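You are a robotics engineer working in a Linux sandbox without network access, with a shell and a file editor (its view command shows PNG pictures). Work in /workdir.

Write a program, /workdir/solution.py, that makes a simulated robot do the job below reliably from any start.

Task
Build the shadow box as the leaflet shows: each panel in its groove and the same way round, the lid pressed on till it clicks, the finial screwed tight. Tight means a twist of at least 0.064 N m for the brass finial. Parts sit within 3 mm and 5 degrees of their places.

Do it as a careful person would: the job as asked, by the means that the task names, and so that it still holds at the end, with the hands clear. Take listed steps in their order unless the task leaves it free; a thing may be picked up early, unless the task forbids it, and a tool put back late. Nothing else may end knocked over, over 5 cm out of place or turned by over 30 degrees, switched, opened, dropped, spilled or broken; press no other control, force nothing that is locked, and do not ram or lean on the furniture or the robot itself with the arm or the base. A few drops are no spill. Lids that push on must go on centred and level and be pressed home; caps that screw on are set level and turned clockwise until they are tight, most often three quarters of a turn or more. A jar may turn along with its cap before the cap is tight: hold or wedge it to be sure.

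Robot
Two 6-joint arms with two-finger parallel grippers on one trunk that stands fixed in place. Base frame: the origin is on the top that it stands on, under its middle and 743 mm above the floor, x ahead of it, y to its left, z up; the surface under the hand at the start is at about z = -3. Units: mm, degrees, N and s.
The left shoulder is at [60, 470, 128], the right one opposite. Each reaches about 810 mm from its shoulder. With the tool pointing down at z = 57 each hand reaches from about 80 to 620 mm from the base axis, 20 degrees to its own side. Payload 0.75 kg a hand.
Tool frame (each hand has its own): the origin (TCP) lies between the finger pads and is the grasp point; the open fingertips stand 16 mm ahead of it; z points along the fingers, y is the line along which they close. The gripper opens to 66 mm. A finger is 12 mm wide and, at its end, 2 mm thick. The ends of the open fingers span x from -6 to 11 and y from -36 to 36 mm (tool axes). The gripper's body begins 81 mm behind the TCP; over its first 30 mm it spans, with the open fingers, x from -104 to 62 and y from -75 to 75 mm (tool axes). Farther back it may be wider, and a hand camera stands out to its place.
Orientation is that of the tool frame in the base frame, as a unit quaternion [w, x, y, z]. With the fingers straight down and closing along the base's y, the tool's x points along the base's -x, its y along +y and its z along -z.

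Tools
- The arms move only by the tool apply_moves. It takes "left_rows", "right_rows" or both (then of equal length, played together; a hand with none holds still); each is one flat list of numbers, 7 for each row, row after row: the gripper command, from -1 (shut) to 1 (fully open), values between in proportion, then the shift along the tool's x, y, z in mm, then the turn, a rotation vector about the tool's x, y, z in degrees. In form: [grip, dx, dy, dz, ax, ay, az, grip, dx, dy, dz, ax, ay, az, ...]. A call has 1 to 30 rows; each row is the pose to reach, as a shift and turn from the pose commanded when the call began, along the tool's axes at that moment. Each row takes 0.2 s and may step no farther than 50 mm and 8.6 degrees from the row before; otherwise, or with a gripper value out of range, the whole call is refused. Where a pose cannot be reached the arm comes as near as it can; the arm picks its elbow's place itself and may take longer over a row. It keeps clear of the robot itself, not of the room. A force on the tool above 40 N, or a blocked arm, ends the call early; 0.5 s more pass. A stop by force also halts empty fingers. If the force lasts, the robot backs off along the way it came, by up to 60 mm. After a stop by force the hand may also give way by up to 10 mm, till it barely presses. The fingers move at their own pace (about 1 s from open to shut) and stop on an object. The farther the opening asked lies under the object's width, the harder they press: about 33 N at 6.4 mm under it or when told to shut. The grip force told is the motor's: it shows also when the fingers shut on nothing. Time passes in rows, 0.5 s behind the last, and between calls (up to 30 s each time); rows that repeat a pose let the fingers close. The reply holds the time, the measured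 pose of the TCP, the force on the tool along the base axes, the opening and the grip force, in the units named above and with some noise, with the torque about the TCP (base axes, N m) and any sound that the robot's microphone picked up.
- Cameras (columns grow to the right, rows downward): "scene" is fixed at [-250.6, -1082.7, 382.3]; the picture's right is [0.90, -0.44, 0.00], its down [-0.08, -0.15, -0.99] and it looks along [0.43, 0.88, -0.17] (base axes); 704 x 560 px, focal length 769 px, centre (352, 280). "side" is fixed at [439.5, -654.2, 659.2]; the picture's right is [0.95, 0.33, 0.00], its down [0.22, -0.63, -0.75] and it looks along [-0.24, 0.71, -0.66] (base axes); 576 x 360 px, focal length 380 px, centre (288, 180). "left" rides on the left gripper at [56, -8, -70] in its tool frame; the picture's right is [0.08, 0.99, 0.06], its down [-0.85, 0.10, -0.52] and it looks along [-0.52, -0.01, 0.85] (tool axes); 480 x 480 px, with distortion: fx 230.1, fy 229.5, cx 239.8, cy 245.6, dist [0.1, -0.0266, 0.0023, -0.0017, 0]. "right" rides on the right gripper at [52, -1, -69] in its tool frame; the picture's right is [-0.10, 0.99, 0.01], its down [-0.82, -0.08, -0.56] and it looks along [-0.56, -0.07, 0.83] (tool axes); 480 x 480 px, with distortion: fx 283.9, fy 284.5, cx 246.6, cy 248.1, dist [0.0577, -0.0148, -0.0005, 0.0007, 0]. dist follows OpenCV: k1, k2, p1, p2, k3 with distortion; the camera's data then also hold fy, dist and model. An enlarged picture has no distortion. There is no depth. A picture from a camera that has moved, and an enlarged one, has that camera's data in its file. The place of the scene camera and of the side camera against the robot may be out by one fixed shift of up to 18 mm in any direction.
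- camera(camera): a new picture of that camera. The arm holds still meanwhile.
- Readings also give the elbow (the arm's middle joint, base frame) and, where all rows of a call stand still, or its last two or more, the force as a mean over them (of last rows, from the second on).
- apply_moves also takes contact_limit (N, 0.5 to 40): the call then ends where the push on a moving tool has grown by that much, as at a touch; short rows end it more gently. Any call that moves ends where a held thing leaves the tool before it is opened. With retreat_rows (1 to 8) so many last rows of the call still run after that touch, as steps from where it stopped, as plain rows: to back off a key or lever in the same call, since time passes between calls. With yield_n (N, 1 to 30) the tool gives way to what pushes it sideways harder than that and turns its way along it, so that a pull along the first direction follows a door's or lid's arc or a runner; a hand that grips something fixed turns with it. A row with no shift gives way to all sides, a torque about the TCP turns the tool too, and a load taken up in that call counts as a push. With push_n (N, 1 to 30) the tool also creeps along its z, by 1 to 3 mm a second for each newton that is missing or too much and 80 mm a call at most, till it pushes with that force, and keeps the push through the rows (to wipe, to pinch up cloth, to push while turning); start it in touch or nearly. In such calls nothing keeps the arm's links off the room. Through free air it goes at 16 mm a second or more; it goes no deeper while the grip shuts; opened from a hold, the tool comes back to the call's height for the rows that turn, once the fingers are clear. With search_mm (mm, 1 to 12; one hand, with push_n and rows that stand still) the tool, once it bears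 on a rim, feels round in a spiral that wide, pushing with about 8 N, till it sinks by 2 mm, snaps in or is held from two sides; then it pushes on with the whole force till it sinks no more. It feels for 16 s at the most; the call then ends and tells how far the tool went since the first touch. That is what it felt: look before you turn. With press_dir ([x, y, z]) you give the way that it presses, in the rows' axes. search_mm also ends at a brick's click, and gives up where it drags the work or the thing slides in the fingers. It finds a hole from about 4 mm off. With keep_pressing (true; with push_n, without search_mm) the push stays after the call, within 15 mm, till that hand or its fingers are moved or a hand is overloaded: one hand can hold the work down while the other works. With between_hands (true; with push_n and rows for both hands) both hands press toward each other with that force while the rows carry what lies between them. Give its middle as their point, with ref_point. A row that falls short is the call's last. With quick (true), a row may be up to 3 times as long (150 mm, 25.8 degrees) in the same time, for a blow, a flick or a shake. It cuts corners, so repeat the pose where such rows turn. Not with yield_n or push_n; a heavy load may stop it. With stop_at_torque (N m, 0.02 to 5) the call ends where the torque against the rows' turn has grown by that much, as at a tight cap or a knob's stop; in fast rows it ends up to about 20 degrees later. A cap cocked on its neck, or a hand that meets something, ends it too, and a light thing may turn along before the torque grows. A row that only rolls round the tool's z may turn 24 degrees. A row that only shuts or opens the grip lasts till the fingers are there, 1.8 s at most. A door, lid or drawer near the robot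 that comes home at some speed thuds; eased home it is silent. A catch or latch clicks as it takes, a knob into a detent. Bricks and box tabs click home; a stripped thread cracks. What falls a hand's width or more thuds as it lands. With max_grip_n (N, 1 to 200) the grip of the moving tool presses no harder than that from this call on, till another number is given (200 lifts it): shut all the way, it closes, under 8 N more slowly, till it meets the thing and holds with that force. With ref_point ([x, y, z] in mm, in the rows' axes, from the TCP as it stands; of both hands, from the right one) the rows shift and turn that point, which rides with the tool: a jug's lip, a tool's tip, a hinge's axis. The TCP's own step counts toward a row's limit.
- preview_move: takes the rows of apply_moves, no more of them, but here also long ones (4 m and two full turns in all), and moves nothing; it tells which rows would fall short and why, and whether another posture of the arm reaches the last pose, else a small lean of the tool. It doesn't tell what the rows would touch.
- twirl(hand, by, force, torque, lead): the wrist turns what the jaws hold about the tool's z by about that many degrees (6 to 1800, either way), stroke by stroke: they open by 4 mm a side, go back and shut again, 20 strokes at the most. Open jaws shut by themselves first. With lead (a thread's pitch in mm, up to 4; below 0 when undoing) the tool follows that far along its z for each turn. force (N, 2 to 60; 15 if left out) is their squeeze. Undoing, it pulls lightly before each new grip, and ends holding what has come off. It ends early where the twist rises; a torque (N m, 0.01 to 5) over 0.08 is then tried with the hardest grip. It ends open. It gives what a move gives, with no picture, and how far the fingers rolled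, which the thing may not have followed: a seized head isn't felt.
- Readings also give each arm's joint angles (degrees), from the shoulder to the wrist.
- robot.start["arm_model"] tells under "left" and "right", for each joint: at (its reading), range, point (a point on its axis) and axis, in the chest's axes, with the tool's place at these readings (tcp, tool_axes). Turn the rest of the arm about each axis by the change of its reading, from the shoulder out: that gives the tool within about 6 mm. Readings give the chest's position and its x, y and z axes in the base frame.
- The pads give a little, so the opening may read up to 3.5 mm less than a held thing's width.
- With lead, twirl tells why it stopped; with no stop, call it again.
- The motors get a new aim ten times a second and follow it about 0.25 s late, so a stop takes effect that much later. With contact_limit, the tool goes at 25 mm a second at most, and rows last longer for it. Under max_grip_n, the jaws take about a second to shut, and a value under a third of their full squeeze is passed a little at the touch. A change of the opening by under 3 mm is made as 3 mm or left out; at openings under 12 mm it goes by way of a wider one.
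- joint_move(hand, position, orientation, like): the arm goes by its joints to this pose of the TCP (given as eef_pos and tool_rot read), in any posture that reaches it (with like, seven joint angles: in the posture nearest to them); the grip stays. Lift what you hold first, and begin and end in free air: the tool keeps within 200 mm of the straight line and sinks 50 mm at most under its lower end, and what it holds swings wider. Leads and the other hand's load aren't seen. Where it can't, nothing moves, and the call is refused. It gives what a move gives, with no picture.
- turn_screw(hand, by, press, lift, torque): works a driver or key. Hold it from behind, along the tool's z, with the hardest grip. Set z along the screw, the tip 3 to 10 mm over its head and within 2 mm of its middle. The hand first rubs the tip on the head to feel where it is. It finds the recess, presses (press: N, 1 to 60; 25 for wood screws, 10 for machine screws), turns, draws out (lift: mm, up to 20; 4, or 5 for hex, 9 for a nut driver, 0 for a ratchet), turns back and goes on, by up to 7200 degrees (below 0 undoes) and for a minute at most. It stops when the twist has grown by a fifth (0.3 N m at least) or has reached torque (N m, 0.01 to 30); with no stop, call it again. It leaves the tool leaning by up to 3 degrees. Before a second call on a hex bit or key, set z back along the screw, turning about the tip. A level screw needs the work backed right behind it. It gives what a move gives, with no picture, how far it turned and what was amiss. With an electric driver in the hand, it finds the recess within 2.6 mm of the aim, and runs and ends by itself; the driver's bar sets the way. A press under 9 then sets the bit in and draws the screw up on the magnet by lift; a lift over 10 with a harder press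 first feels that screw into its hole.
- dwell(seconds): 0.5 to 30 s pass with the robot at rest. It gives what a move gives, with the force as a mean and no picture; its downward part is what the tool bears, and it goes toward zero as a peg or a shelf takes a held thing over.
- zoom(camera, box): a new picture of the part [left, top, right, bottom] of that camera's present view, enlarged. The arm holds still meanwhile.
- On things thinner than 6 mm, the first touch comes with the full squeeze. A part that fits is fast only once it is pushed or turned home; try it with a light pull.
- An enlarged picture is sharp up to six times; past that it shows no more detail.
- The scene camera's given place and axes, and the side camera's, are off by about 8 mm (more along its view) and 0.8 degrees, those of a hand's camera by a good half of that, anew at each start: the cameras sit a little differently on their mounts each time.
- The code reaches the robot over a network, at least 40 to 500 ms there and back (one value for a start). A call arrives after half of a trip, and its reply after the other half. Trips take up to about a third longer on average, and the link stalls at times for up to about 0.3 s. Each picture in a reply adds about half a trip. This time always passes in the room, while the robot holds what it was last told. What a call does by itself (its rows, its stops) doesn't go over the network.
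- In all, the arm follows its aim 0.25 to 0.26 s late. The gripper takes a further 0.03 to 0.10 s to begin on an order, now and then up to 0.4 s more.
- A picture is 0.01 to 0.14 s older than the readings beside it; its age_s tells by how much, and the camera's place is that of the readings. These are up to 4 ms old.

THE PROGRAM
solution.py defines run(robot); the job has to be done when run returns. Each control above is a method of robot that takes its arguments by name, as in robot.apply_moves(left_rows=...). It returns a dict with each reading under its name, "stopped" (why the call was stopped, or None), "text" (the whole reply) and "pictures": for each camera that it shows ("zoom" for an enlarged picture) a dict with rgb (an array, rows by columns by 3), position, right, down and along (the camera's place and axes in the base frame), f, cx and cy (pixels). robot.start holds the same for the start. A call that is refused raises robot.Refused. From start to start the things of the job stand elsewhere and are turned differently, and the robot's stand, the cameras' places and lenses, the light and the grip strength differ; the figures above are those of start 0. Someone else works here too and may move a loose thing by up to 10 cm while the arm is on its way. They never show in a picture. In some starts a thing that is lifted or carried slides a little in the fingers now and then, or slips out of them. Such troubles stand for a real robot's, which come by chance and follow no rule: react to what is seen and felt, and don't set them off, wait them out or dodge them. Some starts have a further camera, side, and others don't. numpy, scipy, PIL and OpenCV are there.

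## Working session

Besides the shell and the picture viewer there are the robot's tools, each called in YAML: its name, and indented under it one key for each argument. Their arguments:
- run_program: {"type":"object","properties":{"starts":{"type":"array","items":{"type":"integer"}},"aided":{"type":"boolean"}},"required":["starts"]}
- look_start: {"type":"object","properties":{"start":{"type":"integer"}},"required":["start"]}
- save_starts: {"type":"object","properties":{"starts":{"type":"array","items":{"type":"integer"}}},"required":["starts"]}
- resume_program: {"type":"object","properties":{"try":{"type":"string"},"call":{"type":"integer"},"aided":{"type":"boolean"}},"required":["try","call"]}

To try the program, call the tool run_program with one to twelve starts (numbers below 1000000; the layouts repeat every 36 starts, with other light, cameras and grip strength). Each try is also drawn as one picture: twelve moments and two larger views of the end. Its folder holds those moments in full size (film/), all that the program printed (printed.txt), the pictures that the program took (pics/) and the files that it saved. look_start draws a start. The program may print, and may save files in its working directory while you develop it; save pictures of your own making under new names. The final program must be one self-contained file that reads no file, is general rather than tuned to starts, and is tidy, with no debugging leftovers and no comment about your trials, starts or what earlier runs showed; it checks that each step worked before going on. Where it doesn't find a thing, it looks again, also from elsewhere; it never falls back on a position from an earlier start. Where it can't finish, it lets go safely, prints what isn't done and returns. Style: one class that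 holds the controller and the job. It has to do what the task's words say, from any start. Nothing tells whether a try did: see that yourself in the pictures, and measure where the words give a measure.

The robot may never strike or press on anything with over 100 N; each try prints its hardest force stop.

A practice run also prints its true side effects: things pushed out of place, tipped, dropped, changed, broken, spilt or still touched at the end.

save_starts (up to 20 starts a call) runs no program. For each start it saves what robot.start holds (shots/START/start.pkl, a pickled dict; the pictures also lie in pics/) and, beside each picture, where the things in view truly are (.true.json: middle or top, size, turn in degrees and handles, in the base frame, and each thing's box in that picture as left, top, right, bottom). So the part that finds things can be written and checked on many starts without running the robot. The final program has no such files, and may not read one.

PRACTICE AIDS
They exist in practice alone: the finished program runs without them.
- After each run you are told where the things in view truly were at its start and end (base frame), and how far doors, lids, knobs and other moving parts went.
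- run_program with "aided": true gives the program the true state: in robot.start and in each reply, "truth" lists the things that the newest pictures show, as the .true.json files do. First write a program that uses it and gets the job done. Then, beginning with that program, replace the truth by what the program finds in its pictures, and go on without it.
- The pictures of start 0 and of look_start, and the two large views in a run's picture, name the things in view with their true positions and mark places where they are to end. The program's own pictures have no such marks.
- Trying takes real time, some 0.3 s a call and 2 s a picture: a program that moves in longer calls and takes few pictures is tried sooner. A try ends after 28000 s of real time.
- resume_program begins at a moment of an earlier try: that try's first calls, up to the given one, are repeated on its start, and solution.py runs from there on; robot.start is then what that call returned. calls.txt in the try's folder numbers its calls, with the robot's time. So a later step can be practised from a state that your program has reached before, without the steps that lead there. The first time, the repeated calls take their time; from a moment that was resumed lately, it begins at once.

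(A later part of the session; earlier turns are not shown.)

View /workdir/v/a.jpg

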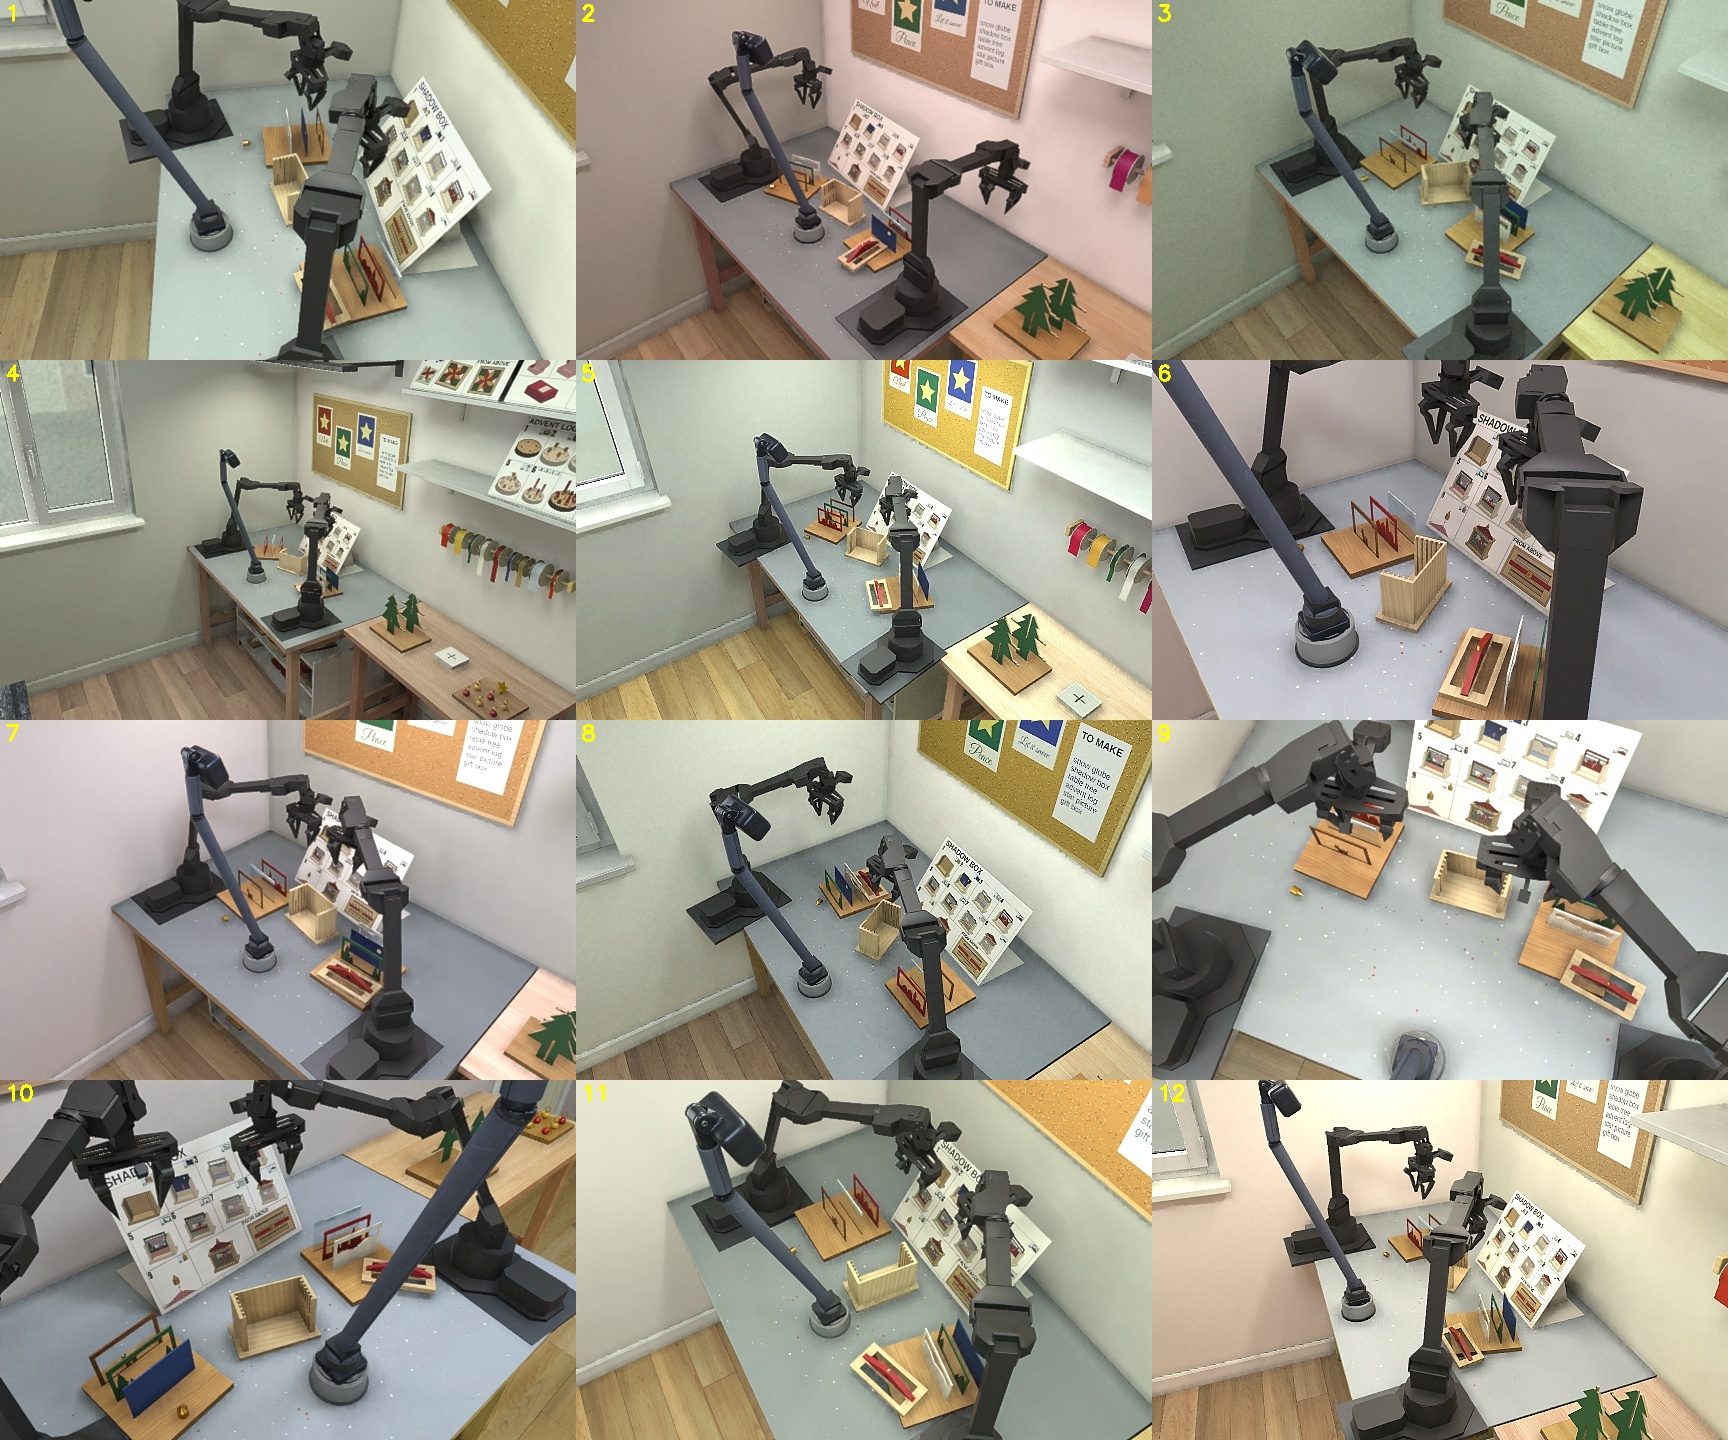

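View /workdir/v/b.jpg

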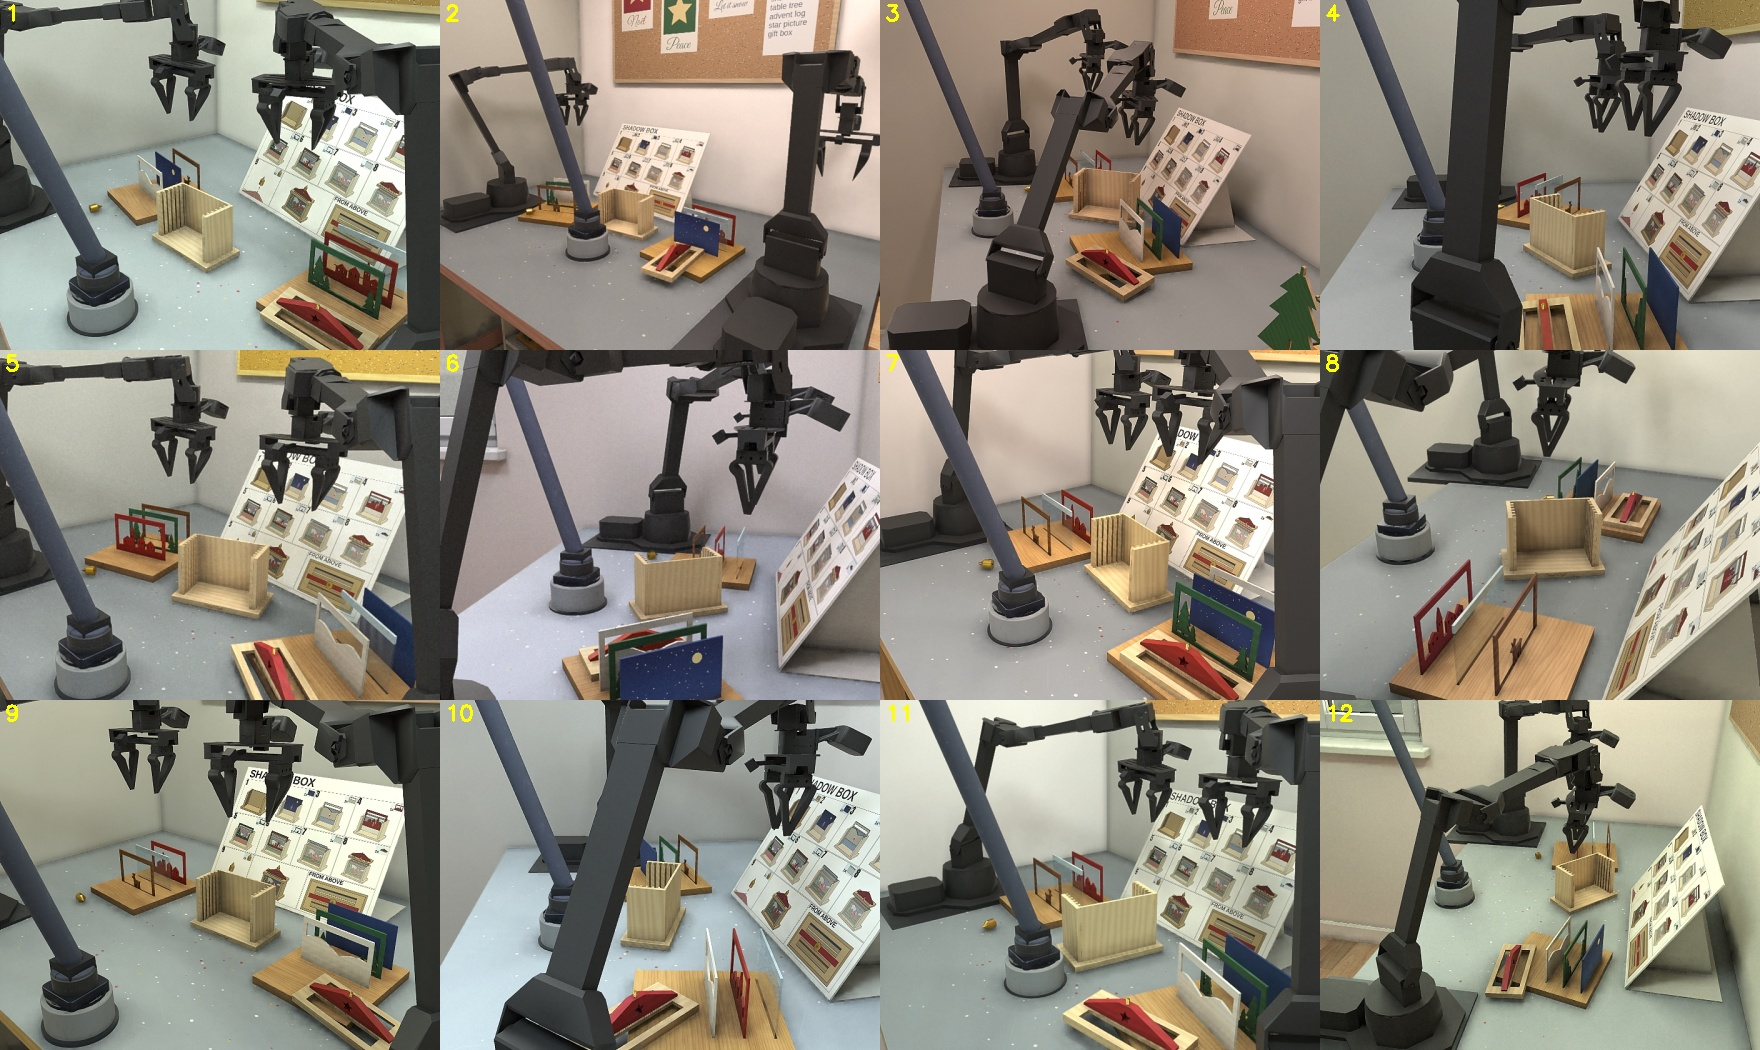

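```bash
cd /workdir; cat > solution.py <<'E'
import numpy as np, cv2, pickle, time
from scipy.spatial.transform import Rotation as Rot
np.set_printoptions(suppress=True,precision=2,linewidth=200)
def q2R(q): return Rot.from_quat([q[1],q[2],q[3],q[0]]).as_matrix()
def R2q(R):
    q=Rot.from_matrix(R).as_quat(); return [q[3],q[0],q[1],q[2]]
DOWN=np.diag([-1.,1,-1])
def Rz(a): return Rot.from_euler('z',a,degrees=True).as_matrix()
def Ry(a): return Rot.from_euler('y',a,degrees=True).as_matrix()
def run(robot):
    print([a for a in dir(robot) if not a.startswith('_')])
    print(robot.start.get('truth'))
    log=[]
    def jm(h,p,R):
        t=time.time()
        try:
            r=robot.joint_move(hand=h,position=[float(x) for x in p],orientation=[float(x) for x in R2q(R)])
            print('JM',h,p,time.time()-t,r['text'])
        except robot.Refused as e: print('refused',e)
    def cam(h,box=None):
        t=time.time()
        r=robot.camera(camera=h) if box is None else robot.zoom(camera=h,box=box)
        print('cam',time.time()-t,r['text'][:300],list(r.keys()),{k:(v['rgb'].shape,v['f'],v['cx'],v['cy'],v['along']) for k,v in r['pictures'].items()})
        log.append(r)
    jm('left',[250,330,280],DOWN)
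    jm('right',[330,-10,260],Ry(-25)@DOWN)
    cam('right'); cam('right',[0,0,480,480]); cam('right',[120,0,360,240]);cam('right',[0,0,480,240])
    jm('right',[330,-10,300],Ry(-45)@DOWN)
    cam('right');cam('right',[60,0,260,200]);cam('right',[220,0,420,200]);cam('right',[60,120,260,320]);cam('right',[220,120,420,320])
    t=time.time()
    r=robot.apply_moves(right_rows=[1,0,0,-10,0,0,0, 1,0,0,-20,0,0,0])
    print(time.time()-t,r['text'],list(r['pictures']))
    print(robot.preview_move(right_rows=[1,0,0,-10,0,0,0, 1,0,0,-900,0,0,0]))
    jm('right',[215,-29,170],Rz(39)@DOWN)
    cam('right');cam('right',[120,0,380,260])
    jm('right',[300,-275,170],Rz(7)@DOWN)
    cam('right');cam('right',[120,0,380,260])
    jm('left',[155,252,70],DOWN)
    cam('left');cam('left',[200,100,320,220])
    pickle.dump(log,open('log.pkl','wb'))
E
```

```text
(no output)
```

run_program:
  starts: [0]
  aided: true

```text
start 0: the program ran to its end; ended at 14 s after 23 calls; force stops 0; side effects: none; picture: runs/003_start0/film.png
truly, at the start (base frame, mm): grooved case middle [210.0, -29.0, 51.0], turned -51.0 degrees; sky panel middle [403.0, -266.0, 48.0], turned 97.0 degrees; hills panel middle [280.0, 269.0, 48.0], turned -94.0 degrees; village panel middle [375.0, 262.0, 48.0], turned 86.0 degrees; forest panel middle [365.0, -270.0, 48.0], turned 97.0 degrees; stag panel middle [327.0, -275.0, 48.0], turned -83.0 degrees; clear pane middle [328.0, 266.0, 48.0], turned 86.0 degrees; gabled lid middle [275.0, -294.0, 37.0], turned 97.0 degrees; brass finial middle [155.0, 252.0, 6.0], turned 120.0 degrees; slotted board middle [304.0, 267.0, 4.0], turned -94.0 degrees; shadow box leaflet middle [540.0, 2.0, 129.0], turned -91.0 degrees; panel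 board middle [322.0, -275.0, 4.0], turned -83.0 degrees
truly, at the end (base frame, mm): grooved case middle [210.0, -29.0, 51.0], turned -51.0 degrees; sky panel middle [403.0, -266.0, 48.0], turned 97.0 degrees; hills panel middle [280.0, 269.0, 48.0], turned -94.0 degrees; village panel middle [375.0, 262.0, 48.0], turned 86.0 degrees; forest panel middle [365.0, -270.0, 48.0], turned 97.0 degrees; stag panel middle [327.0, -275.0, 48.0], turned -83.0 degrees; clear pane middle [328.0, 266.0, 48.0], turned 86.0 degrees; gabled lid middle [275.0, -294.0, 37.0], turned 97.0 degrees; brass finial middle [155.0, 252.0, 6.0], turned 120.0 degrees; panel board middle [322.0, -275.0, 4.0], turned -83.0 degrees; slotted board middle [304.0, 267.0, 4.0], turned -94.0 degrees; shadow box leaflet middle [540.0, 2.0, 129.0], turned -91.0 degrees
420483112335205 1.87 times; it has an f, cx and cy of its own ['stopped', 'text', '1.87 times; it has an f, cx and cy of its own', 'truth', 'pictures'] {'zoom': ((480, 480, 3), 530.0, 234.0, 448.6, array([ 0.47,  0.27, -0.84]))}
JM right [300, -275, 170] 0.9644970893859863 t: 10.6
left_eef_pos: [250.8, 328.2, 276.9]
left_tool_rot: [-0.006, 0.001, 1.0, 0.005]
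left_wrist_force: [1.3, -2.0, 0.9]
left_wrist_torque: [0.05, 0.01, 0.03]
left_opening: 66.0
left_gripper_force: 0.0
left_joint angles: [36.7, -21.7, 0.0, 102.5, 0.0, 100.1, 36.5]
left_elbow: [16.0, 503.1, 428.9]
right_eef_pos: [299.7, -273.8, 163.4]
right_tool_rot: [-0.01, -0.065, 0.998, -0.008]
right_wrist_force: [2.0, 2.0, 1.0]
right_wrist_torque: [0.05, 0.07, 0.04]
right_opening: 66.0
right_gripper_force: 0.1
right_joint angles: [39.3, -6.9, 0.0, 110.4, 0.0, 78.0, 31.8]
right_elbow: [78.1, -454.9, 433.2]
chest position: [0.3, -0.0, 128.1]
chest axes: [[1.0, 0.0, 0.0], [0.0, 1.0, 0.0], [0.0, 0.0, 1.0]]
cam 0.7934191226959229 taken ['stopped', 'text', 'taken', 'truth', 'pictures'] {'right': ((480, 480, 3), 283.9, 246.6, 248.1, array([ 0.55, -0.01, -0.84]))}
cam 0.4445769786834717 1.87 times; it has an f, cx and cy of its own ['stopped', 'text', '1.87 times; it has an f, cx and cy of its own', 'truth', 'pictures'] {'zoom': ((480, 480, 3), 530.0, 234.0, 448.6, array([ 0.55, -0.01, -0.84]))}
JM left [155, 252, 70] 1.0652880668640137 t: 13.1
left_eef_pos: [156.3, 253.5, 69.7]
left_tool_rot: [-0.001, -0.001, 1.0, 0.002]
left_wrist_force: [1.5, -0.4, 0.8]
left_wrist_torque: [0.03, -0.04, -0.06]
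left_opening: 66.0
left_gripper_force: 0.0
left_joint angles: [66.0, -13.7, 0.0, 136.9, 0.0, 57.1, 66.1]
left_elbow: [55.1, 482.0, 434.0]
right_eef_pos: [299.5, -273.9, 163.1]
right_tool_rot: [-0.01, -0.065, 0.998, -0.008]
right_wrist_force: [1.3, 2.3, 0.5]
right_wrist_torque: [-0.01, 0.05, 0.02]
right_opening: 66.0
right_gripper_force: 0.0
right_joint angles: [39.3, -6.9, 0.0, 110.4, 0.0, 78.0, 31.8]
right_elbow: [78.1, -454.9, 433.2]
chest position: [0.3, -0.0, 128.1]
chest axes: [[1.0, 0.0, 0.0], [0.0, 1.0, 0.0], [0.0, 0.0, 1.0]]
cam 0.6246352195739746 taken ['stopped', 'text', 'taken', 'truth', 'pictures'] {'left': ((480, 480, 3), 230.1, 239.8, 245.6, array([ 0.52, -0.01, -0.85]))}
cam 0.427776575088501 4.03 times; it has an f, cx and cy of its own ['stopped', 'text', '4.03 times; it has an f, cx and cy of its own', 'truth', 'pictures'] {'zoom': ((480, 480, 3), 928.4, 159.6, 577.2, array([ 0.52, -0.01, -0.85]))}
```

```bash
cd /workdir; ls runs runs/003_start0 runs/003_start0/*/; cat runs/003_start0/calls.txt | cut -c1-150; head -c 900 runs/003_start0/printed.txt; echo; grep -v -e '^left_' -e '^chest' -e 'right_wrist' -e right_open -e right_grip -e right_elbow runs/003_start0/printed.txt | tail -n +3 | cut -c1-700 | grep -v '^cam' | head -40
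cat > /workdir/sheet.py <<'E'
import cv2, numpy as np, sys
def sheet(ims, out, cols, size=None, labels=None):
    o=[]
    for i,im in enumerate(ims):
        lab=None
        if isinstance(im,str): lab=im.split('/')[-1][:-4]; im=cv2.imread(im)
        if labels: lab=str(labels[i])
        if size:
            s=min(size[0]/im.shape[1],size[1]/im.shape[0])
            im=cv2.resize(im,None,fx=s,fy=s,interpolation=cv2.INTER_AREA if s<1 else cv2.INTER_CUBIC)[:size[1],:size[0]]
            c=np.zeros((size[1],size[0],3),np.uint8); c[:im.shape[0],:im.shape[1]]=im; im=c
        im=im.copy()
        if lab: cv2.putText(im,lab,(3,14),0,.5,(0,0,0),3);cv2.putText(im,lab,(3,14),0,.5,(0,255,255),1)
        o.append(im)
    while len(o)%cols: o.append(o[0]*0)
    cv2.imwrite(out,np.vstack([np.hstack(o[i:i+cols]) for i in range(0,len(o),cols)]))
if __name__=='__main__':
    sheet(sys.argv[4:],sys.argv[1],int(sys.argv[2]),(int(sys.argv[3]),)*2)
E
python3 sheet.py v/a.jpg 3 480 $(ls runs/003_start0/pics/*zoom.png | head -9)
```

```text
runs:
003_start0

runs/003_start0:
calls.txt
film
film.png
log.pkl
pics
printed.txt
solution.py

runs/003_start0/film/:
00_0s.png
01_0s.png
02_5s.png
03_5s.png
04_5s.png
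05_5s.png
06_11s.png
07_11s.png
08_11s.png
09_11s.png
10_14s.png
11_14s.png

runs/003_start0/pics/:
000_left.json
000_left.png
000_right.json
000_right.png
000_scene.json
000_scene.png
000_side.json
000_side.png
003_right.json
003_right.png
004_zoom.json
004_zoom.png
005_zoom.json
005_zoom.png
006_zoom.json
006_zoom.png
008_right.json
008_right.png
009_zoom.json
009_zoom.png
010_zoom.json
010_zoom.png
012_zoom.json
012_zoom.png
013_zoom.json
013_zoom.png
017_right.json
017_right.png
018_zoom.json
018_zoom.png
021_right.json
021_right.png
022_zoom.json
022_zoom.png
024_left.json
024_left.png
025_zoom.json
025_zoom.png
1 1.2 s joint_move
2 2.5 s joint_move
3 2.6 s camera
4 2.8 s zoom
5 3.1 s zoom
6 3.3 s zoom
7 4.6 s joint_move
8 4.7 s camera
9 4.9 s zoom
10 5.2 s zoom
11 5.3 s zoom
12 5.6 s zoom
13 6.7 s apply_moves
14 6.9 s preview_move
15 8.5 s joint_move
16 8.7 s camera
17 8.9 s zoom
18 10.6 s joint_move
19 10.9 s camera
20 11.1 s zoom
21 13.1 s joint_move
22 13.2 s camera
23 13.4 s zoom
['Refused', 'start']
[{'name': 'grooved case', 'centre': [210.0, -29.0, 51.0], 'size': [168.0, 88.0, 109.0], 'yaw': -51.0, 'tilt': 0, 'foot_top_z': [-3.0, 106.0]}, {'name': 'sky panel', 'centre': [403.0, -266.0, 48.0], 'size': [133.0, 3.0, 95.0], 'yaw': 97.0, 'tilt': 0, 'foot_top_z': [0.0, 96.0]}, {'name': 'hills panel', 'centre': [280.0, 269.0, 48.0], 'size': [133.0, 3.0, 95.0], 'yaw': -94.0, 'tilt': 0, 'foot_top_z': [0.0, 96.0]}, {'name': 'village panel', 'centre': [375.0, 262.0, 48.0], 'size': [133.0, 3.0, 95.0], 'yaw': 86.0, 'tilt': 0, 'foot_top_z': [0.0, 96.0]}, {'name': 'forest panel', 'centre': [365.0, -270.0, 48.0], 'size': [133.0, 3.0, 95.0], 'yaw': 97.0, 'tilt': 0, 'foot_top_z': [0.0, 96.0]}, {'name': 'stag panel', 'centre': [327.0, -275.0, 48.0], 'size': [133.0, 3.0, 95.0],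 'yaw': -83.0, 'tilt': 0, 'foot_top_z': [0.0, 96.0]}, {'name': 'clear pane', 'centre': [328.0, 266.0, 48.
JM left [250, 330, 280] 0.6909887790679932 t: 1.2
right_eef_pos: [286.2, -27.5, 256.4]
right_tool_rot: [-0.006, -0.004, 1.0, -0.011]
right_joint angles: [62.9, 37.5, 0.0, 27.7, 0.1, 116.3, 62.3]
JM right [330, -10, 260] 0.7497642040252686 t: 2.5
right_eef_pos: [330.7, -6.8, 240.7]
right_tool_rot: [0.203, -0.005, 0.979, -0.017]
right_joint angles: [67.8, 34.3, 0.0, 39.8, -22.5, 97.7, 62.6]
JM right [330, -10, 300] 0.6428365707397461 t: 4.6
right_eef_pos: [331.1, -6.0, 280.0]
right_tool_rot: [0.372, -0.008, 0.928, -0.015]
right_joint angles: [74.2, 27.9, 0.0, 50.7, -42.2, 88.8, 69.2]
0.5352063179016113 t: 6.7
right_eef_pos: [316.8, -6.0, 291.5]
right_tool_rot: [0.374, -0.005, 0.927, -0.019]
right_joint angles: [75.9, 27.9, 0.0, 48.6, -42.9, 91.8, 69.1]
right joints allow a turn about the tool's z of: [100.0, -240.0]
{'stopped': None, 'text': 'right hand would fall short: row 2 (row 2: the arm is stretched; short by 809.0 mm and 0.0 degrees; no clear posture reaches the last pose from here)', 'right hand would fall short': 'row 2 (row 2: the arm is stretched; short by 809.0 mm and 0.0 degrees; no clear posture reaches the last pose from here)', 'truth': [{'name': 'grooved case', 'centre': [210.0, -29.0, 51.0], 'size': [168.0, 88.0, 109.0], 'yaw': -51.0, 'tilt': 0, 'foot_top_z': [-3.0, 106.0]}, {'name': 'sky panel', 'centre': [403.0, -266.0, 48.0], 'size': [133.0, 3.0, 95.0], 'yaw': 97.0, 'tilt': 0, 'foot_top_z': [0.0, 96.0]}, {'name': 'hills panel', 'centre': [280.0, 269.0, 48.0], 'size': [133.0, 3.0, 95
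JM right [215, -29, 170] 0.8077216148376465 t: 8.5
right_eef_pos: [213.2, -28.2, 154.6]
right_tool_rot: [-0.009, -0.332, 0.943, -0.014]
right_joint angles: [71.0, 23.8, 0.0, 70.9, -0.2, 87.3, 32.1]
JM right [300, -275, 170] 0.9644970893859863 t: 10.6
right_eef_pos: [299.7, -273.8, 163.4]
right_tool_rot: [-0.01, -0.065, 0.998, -0.008]
right_joint angles: [39.3, -6.9, 0.0, 110.4, 0.0, 78.0, 31.8]
JM left [155, 252, 70] 1.0652880668640137 t: 13.1
right_eef_pos: [299.5, -273.9, 163.1]
right_tool_rot: [-0.01, -0.065, 0.998, -0.008]
right_joint angles: [39.3, -6.9, 0.0, 110.4, 0.0, 78.0, 31.8]
```

View /workdir/v/a.jpg

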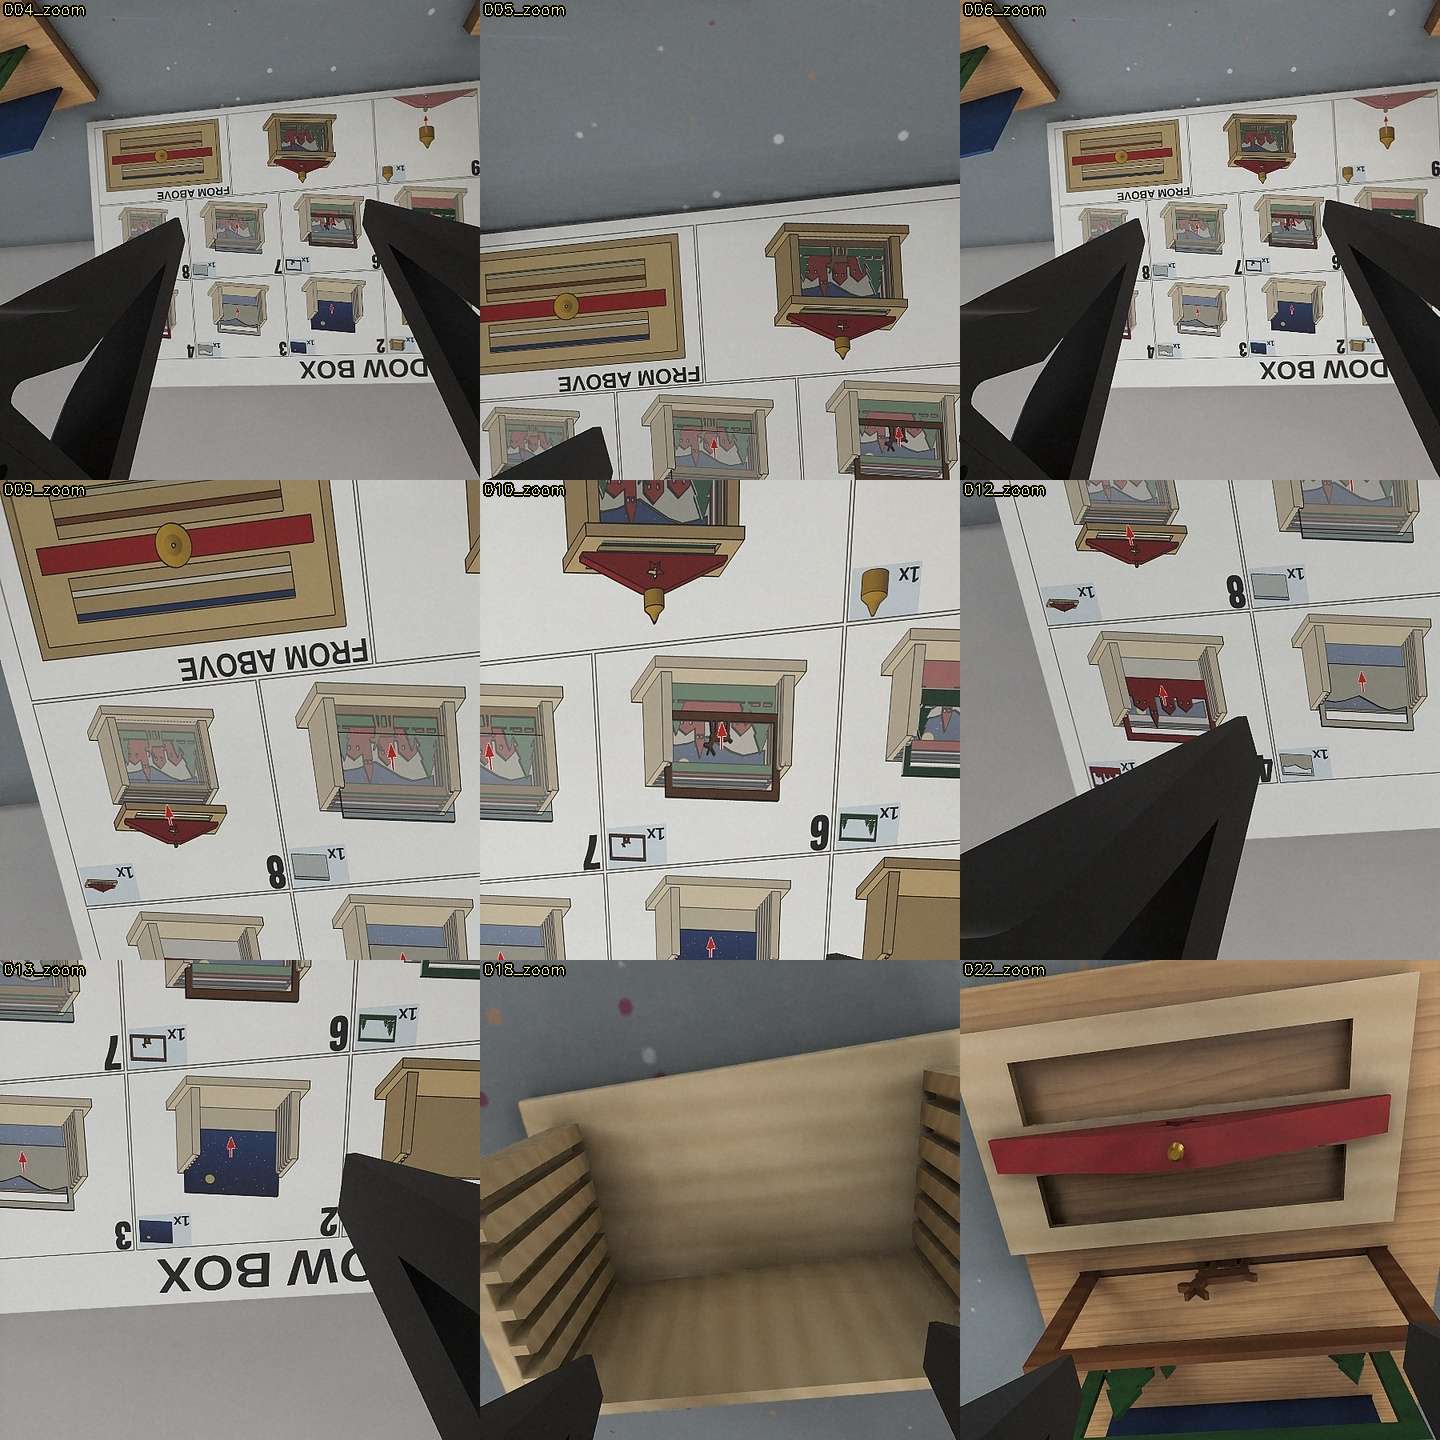

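```bash
cd /workdir; python3 -c "import torch" ; python3 -c "import sklearn"; python3 -c "import matplotlib"; python3 -c "import numba"; python3 --version; which gcc g++; mkdir -p dev; cat > dev/lib0.py <<'E'
import numpy as np, cv2, pickle, time
from scipy.spatial.transform import Rotation as Rot
np.set_printoptions(suppress=True,precision=2,linewidth=200)
def q2R(q): return Rot.from_quat([q[1],q[2],q[3],q[0]]).as_matrix()
def R2q(R):
    q=Rot.from_matrix(R).as_quat(); return [float(q[3]),float(q[0]),float(q[1]),float(q[2])]
DOWN=np.diag([-1.,1,-1])
def rv(v): return cv2.Rodrigues(np.radians(np.asarray(v,float)))[0]
def logR(R): return np.degrees(Rot.from_matrix(R).as_rotvec())
def Rz(a): return rv([0,0,a])
def Ry(a): return rv([0,a,0])
def Rx(a): return rv([a,0,0])
def T(R=np.eye(3),p=(0,0,0)):
    M=np.eye(4); M[:3,:3]=R; M[:3,3]=p; return M
def inv(M): return T(M[:3,:3].T,-M[:3,:3].T@M[:3,3])
def unit(v): v=np.asarray(v,float); return v/np.linalg.norm(v)
def ortho(R):
    u,_,v=np.linalg.svd(R); return u@v
def campose(p): return T(ortho(np.array([p['right'],p['down'],p['along']]).T),p['position'])
def toolpose(r,h): return T(q2R(r[h+'_tool_rot']),r[h+'_eef_pos'])
J=[0,1,3,4,5,6]
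class Kin:
    def __init__(s,start,h):
        m=start['arm_model'][h]; c=np.array(start['chest position']); A=np.array(start['chest axes']).T
        s.at=np.array(m['at'])[J]; s.rng=np.array(m['range'])[J]
        s.pt=np.array(m['point'])[J]+c; s.ax=np.array([unit(m['axis'][j]) for j in J])
        s.M=T(ortho(np.array(m['tool_axes']).T),np.array(m['tcp'])+c)
    def fk(s,q,full=False):
        M=np.eye(4); P=[];A=[]
        for i in range(6):
            P.append(M[:3,:3]@s.pt[i]+M[:3,3]);A.append(M[:3,:3]@s.ax[i])
            R=rv(s.ax[i]*(q[i]-s.at[i])); M=M@T(R,s.pt[i]-R@s.pt[i])
        M=M@s.M
        return (M,np.array(P),np.array(A)) if full else M
    def ik(s,G,q):
        q=np.array(q,float)
        for it in range(60):
            M,P,A=s.fk(q,True)
            e=np.r_[G[:3,3]-M[:3,3],4*logR(G[:3,:3]@M[:3,:3].T)]
            if np.abs(e).max()<1e-3: break
            Jm=np.c_[np.radians(np.cross(A,M[:3,3]-P)),4*A].T
            d=np.linalg.solve(Jm.T@Jm+1e-2*np.eye(6),Jm.T@e)
            q=q+d*min(1,20/np.abs(d).max())
        return q,np.abs(e).max()
class Bot:
    def __init__(s,robot):
        s.r=robot; s.last=robot.start; s.log=[]
        s.kin={h:Kin(robot.start,h) for h in('left','right')}
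        s.mount={h:inv(toolpose(robot.start,h))@campose(robot.start['pictures'][h]) for h in s.kin}
        s.cmd={h:toolpose(robot.start,h) for h in s.kin}; s.grip={h:1. for h in s.kin}
        s.truth={}
        s.note('start',robot.start)
    def note(s,tag,r,**kw):
        if 'left_eef_pos' in r: s.last=r
        for t in r.get('truth') or []: s.truth[t['name']]=t
        s.log.append(dict(tag=tag,r=r,last={k:v for k,v in s.last.items() if k not in('pictures','truth','text')},cmd={h:c.copy() for h,c in s.cmd.items()},**kw)); return r
    def jm(s,h,G,like=None):
        try:
            kw={} if like is None else dict(like=like)
            r=s.r.joint_move(hand=h,position=[float(x) for x in G[:3,3]],orientation=R2q(G[:3,:3]),**kw)
        except s.r.Refused as e:
            print('refused',e); return None
        s.cmd[h]=G.copy()
        if r['stopped']: print('jm stopped',r['stopped'])
        return s.note('jm',r,h=h)
    def lin(s,h,G,step=30,astep=7,hold=0,tag='lin',**kw):
        while True:
            D=inv(s.cmd[h])@G; v=np.r_[D[:3,3],logR(D[:3,:3])]
            n=max(1,int(np.ceil(max(np.linalg.norm(v[:3])/step,np.linalg.norm(v[3:])/astep))))
            m=min(n,30-hold)
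            rows=[[s.grip[h],*(v*(i+1)/n)] for i in range(m)]; rows+=[rows[-1]]*hold
            r=s.r.apply_moves(**{h+'_rows':[float(x) for x in np.ravel(rows)]},**kw)
            s.cmd[h]=s.cmd[h]@T(rv(v[3:]*m/n),v[:3]*m/n)
            s.note(tag,r,h=h)
            if r['stopped']: print('stopped',r['stopped']); return r
            if m==n: return r
    def pose(s,h): return toolpose(s.last,h)
    def fix(s,h,G,n=1):
        for i in range(n):
            M=s.pose(h); C=s.cmd[h]
            s.lin(h,T(G[:3,:3]@M[:3,:3].T@C[:3,:3],C[:3,3]+G[:3,3]-M[:3,3]))
    def eye(s,h,pos,tgt,down,up=0):
        z=unit(np.array(tgt,float)-pos); x=unit(np.cross(down,z)); y=np.cross(z,x)
        return T(np.array([x,y,z]).T@Rx(-up),pos)@inv(s.mount[h])
    def cam(s,h,box=None,tag='pic'):
        r=s.r.camera(camera=h) if box is None else s.r.zoom(camera=h,box=[int(b) for b in box])
        s.note(tag,r,h=h,box=box); return list(r['pictures'].values())[0]
    def tiles(s,h,n=2,tag='tile',rows=None):
        w=480//n
        for j in range(rows or n):
            for i in range(n): s.cam(h,[i*w,j*w,i*w+w,j*w+w],tag)
    def save(s): pickle.dump(s.log,open('log.pkl','wb'))
E
cat dev/lib0.py - > solution.py <<'E'
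def run(robot):
    b=Bot(robot)
    try: go(b)
    finally: b.save()
def go(b):
    rng=np.random.default_rng(0)
    b.jm('left',T(DOWN,[250,380,280]))
    for h,sg in(('right',-1),('left',1)):
        for k in range(14):
            G=T(rv(rng.normal(size=3)*[15,15,0])@Rz(rng.uniform(-60,60))@DOWN,[rng.uniform(180,300),sg*rng.uniform(0,350),rng.uniform(200,300)])
            b.jm(h,G); b.note('dwell',b.r.dwell(seconds=1),h=h)
        b.jm(h,T(DOWN,[250,sg*20,220]))
        for k in range(4): b.note('dwell',b.r.dwell(seconds=1),h=h)
        K=b.kin[h]; q0,_=K.ik(b.cmd[h],np.array(b.last[h+'_joint angles'])[J])
        amp=np.array([1.5,1,1.5,3,2,3])
        for a in list(np.arange(1,9)/8)+list(1-np.arange(1,17)/8)+list(-1+np.arange(1,17)/8):
            b.lin(h,K.fk(q0+amp*a),tag='sweep')
        b.jm(h,T(DOWN,[250,sg*380,280]))
    c=b.truth['grooved case']; C=T(Rz(c['yaw']),[*c['centre'][:2],c['foot_top_z'][0]])
    def at(p): return (C@np.r_[p,1])[:3]
    for nm,pos,tgt,dn in[('c1',[0,-20,260],[0,0,100],[0,1,0]),('c2',[0,-130,200],[0,0,70],[0,1,-1]),('c3',[40,0,220],[-66,0,100],[-1,0,0]),('c4',[-66,0,220],[-66,0,100],[-1,0,0]),('c5',[170,0,180],[66,0,100],[-1,0,-1]),('c6',[120,-100,200],[0,0,70],[-1,1,-1])]:
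        G=b.eye('right',at(pos),at(tgt),C[:3,:3]@dn,up=14)
        if b.jm('right',T(G[:3,:3],G[:3,3]+[0,0,60])) is None: continue
        b.fix('right',G,2); b.r.dwell(seconds=2); b.cam('right',[0,0,480,480],nm); b.tiles('right',4,nm,3)
        b.lin('right',T(p=[0,0,60])@b.cmd['right'])
E
```

```text
Python 3.13.15Traceback (most recent call last):
  File "<string>", line 1, in <module>
    import torch
ModuleNotFoundError: No module named 'torch'
Traceback (most recent call last):
  File "<string>", line 1, in <module>
    import sklearn
ModuleNotFoundError: No module named 'sklearn'
Traceback (most recent call last):
  File "<string>", line 1, in <module>
    import matplotlib
ModuleNotFoundError: No module named 'matplotlib'
Traceback (most recent call last):
  File "<string>", line 1, in <module>
    import numba
ModuleNotFoundError: No module named 'numba'
which: no gcc in (/usr/local/sbin:/usr/local/bin:/usr/sbin:/usr/bin:/sbin:/bin)
which: no g++ in (/usr/local/sbin:/usr/local/bin:/usr/sbin:/usr/bin:/sbin:/bin)
```

run_program:
  starts: [0]
  aided: true

```text
start 0: the program crashed; ended at 197 s after 167 calls; force stops 0; side effects: none; picture: runs/004_start0/film.png
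truly, at the start (base frame, mm): grooved case middle [210.0, -29.0, 51.0], turned -51.0 degrees; sky panel middle [403.0, -266.0, 48.0], turned 97.0 degrees; hills panel middle [280.0, 269.0, 48.0], turned -94.0 degrees; village panel middle [375.0, 262.0, 48.0], turned 86.0 degrees; forest panel middle [365.0, -270.0, 48.0], turned 97.0 degrees; stag panel middle [327.0, -275.0, 48.0], turned -83.0 degrees; clear pane middle [328.0, 266.0, 48.0], turned 86.0 degrees; gabled lid middle [275.0, -294.0, 37.0], turned 97.0 degrees; brass finial middle [155.0, 252.0, 6.0], turned 120.0 degrees; slotted board middle [304.0, 267.0, 4.0], turned -94.0 degrees; shadow box leaflet middle [540.0, 2.0, 129.0], turned -91.0 degrees; panel board middle [322.0, -275.0, 4.0], turned -83.0 degrees
truly, at the end (base frame, mm): grooved case middle [210.0, -29.0, 51.0], turned -51.0 degrees; sky panel middle [403.0, -266.0, 48.0], turned 97.0 degrees; hills panel middle [280.0, 269.0, 48.0], turned -94.0 degrees; village panel middle [375.0, 262.0, 48.0], turned 86.0 degrees; forest panel middle [365.0, -270.0, 48.0], turned 97.0 degrees; stag panel middle [327.0, -275.0, 48.0], turned -83.0 degrees; clear pane middle [328.0, 266.0, 48.0], turned 86.0 degrees; gabled lid middle [275.0, -294.0, 37.0], turned 97.0 degrees; brass finial middle [155.0, 252.0, 6.0], turned 120.0 degrees; slotted board middle [304.0, 267.0, 4.0], turned -94.0 degrees; shadow box leaflet middle [540.0, 2.0, 129.0], turned -91.0 degrees; panel board middle [322.0, -275.0, 4.0], turned -83.0 degrees
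jm stopped stopped (left hand): the arm was blocked (upper arm on something outside); the commanded pose is now the measured one
jm stopped stopped (left hand): the arm was blocked (upper arm on something outside); the commanded pose is now the measured one
solution.py:16: RuntimeWarning: invalid value encountered in divide
  def unit(v): v=np.asarray(v,float); return v/np.linalg.norm(v)
  r = _umath_linalg.det(a, signature=signature)
Traceback (most recent call last):
  File "solution.py", line 95, in run
    try: go(b)
         ~~^^^
  File "solution.py", line 115, in go
    if b.jm('right',T(G[:3,:3],G[:3,3]+[0,0,60])) is None: continue
       ~~~~^^^^^^^^^^^^^^^^^^^^^^^^^^^^^^^^^^^^^^
  File "solution.py", line 60, in jm
    r=s.r.joint_move(hand=h,position=[float(x) for x in G[:3,3]],orientation=R2q(G[:3,:3]),**kw)
                                                                             ~~~^^^^^^^^^^
  File "solution.py", line 6, in R2q
    q=Rot.from_matrix(R).as_quat(); return [float(q[3]),float(q[0]),float(q[1]),float(q[2])]
      ~~~~~~~~~~~~~~~^^^
  File "scipy/spatial/transform/_rotation.pyx", line 1159, in scipy.spatial.transform._rotation.Rotation.from_matrix
numpy.linalg.LinAlgError: SVD did not converge
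```

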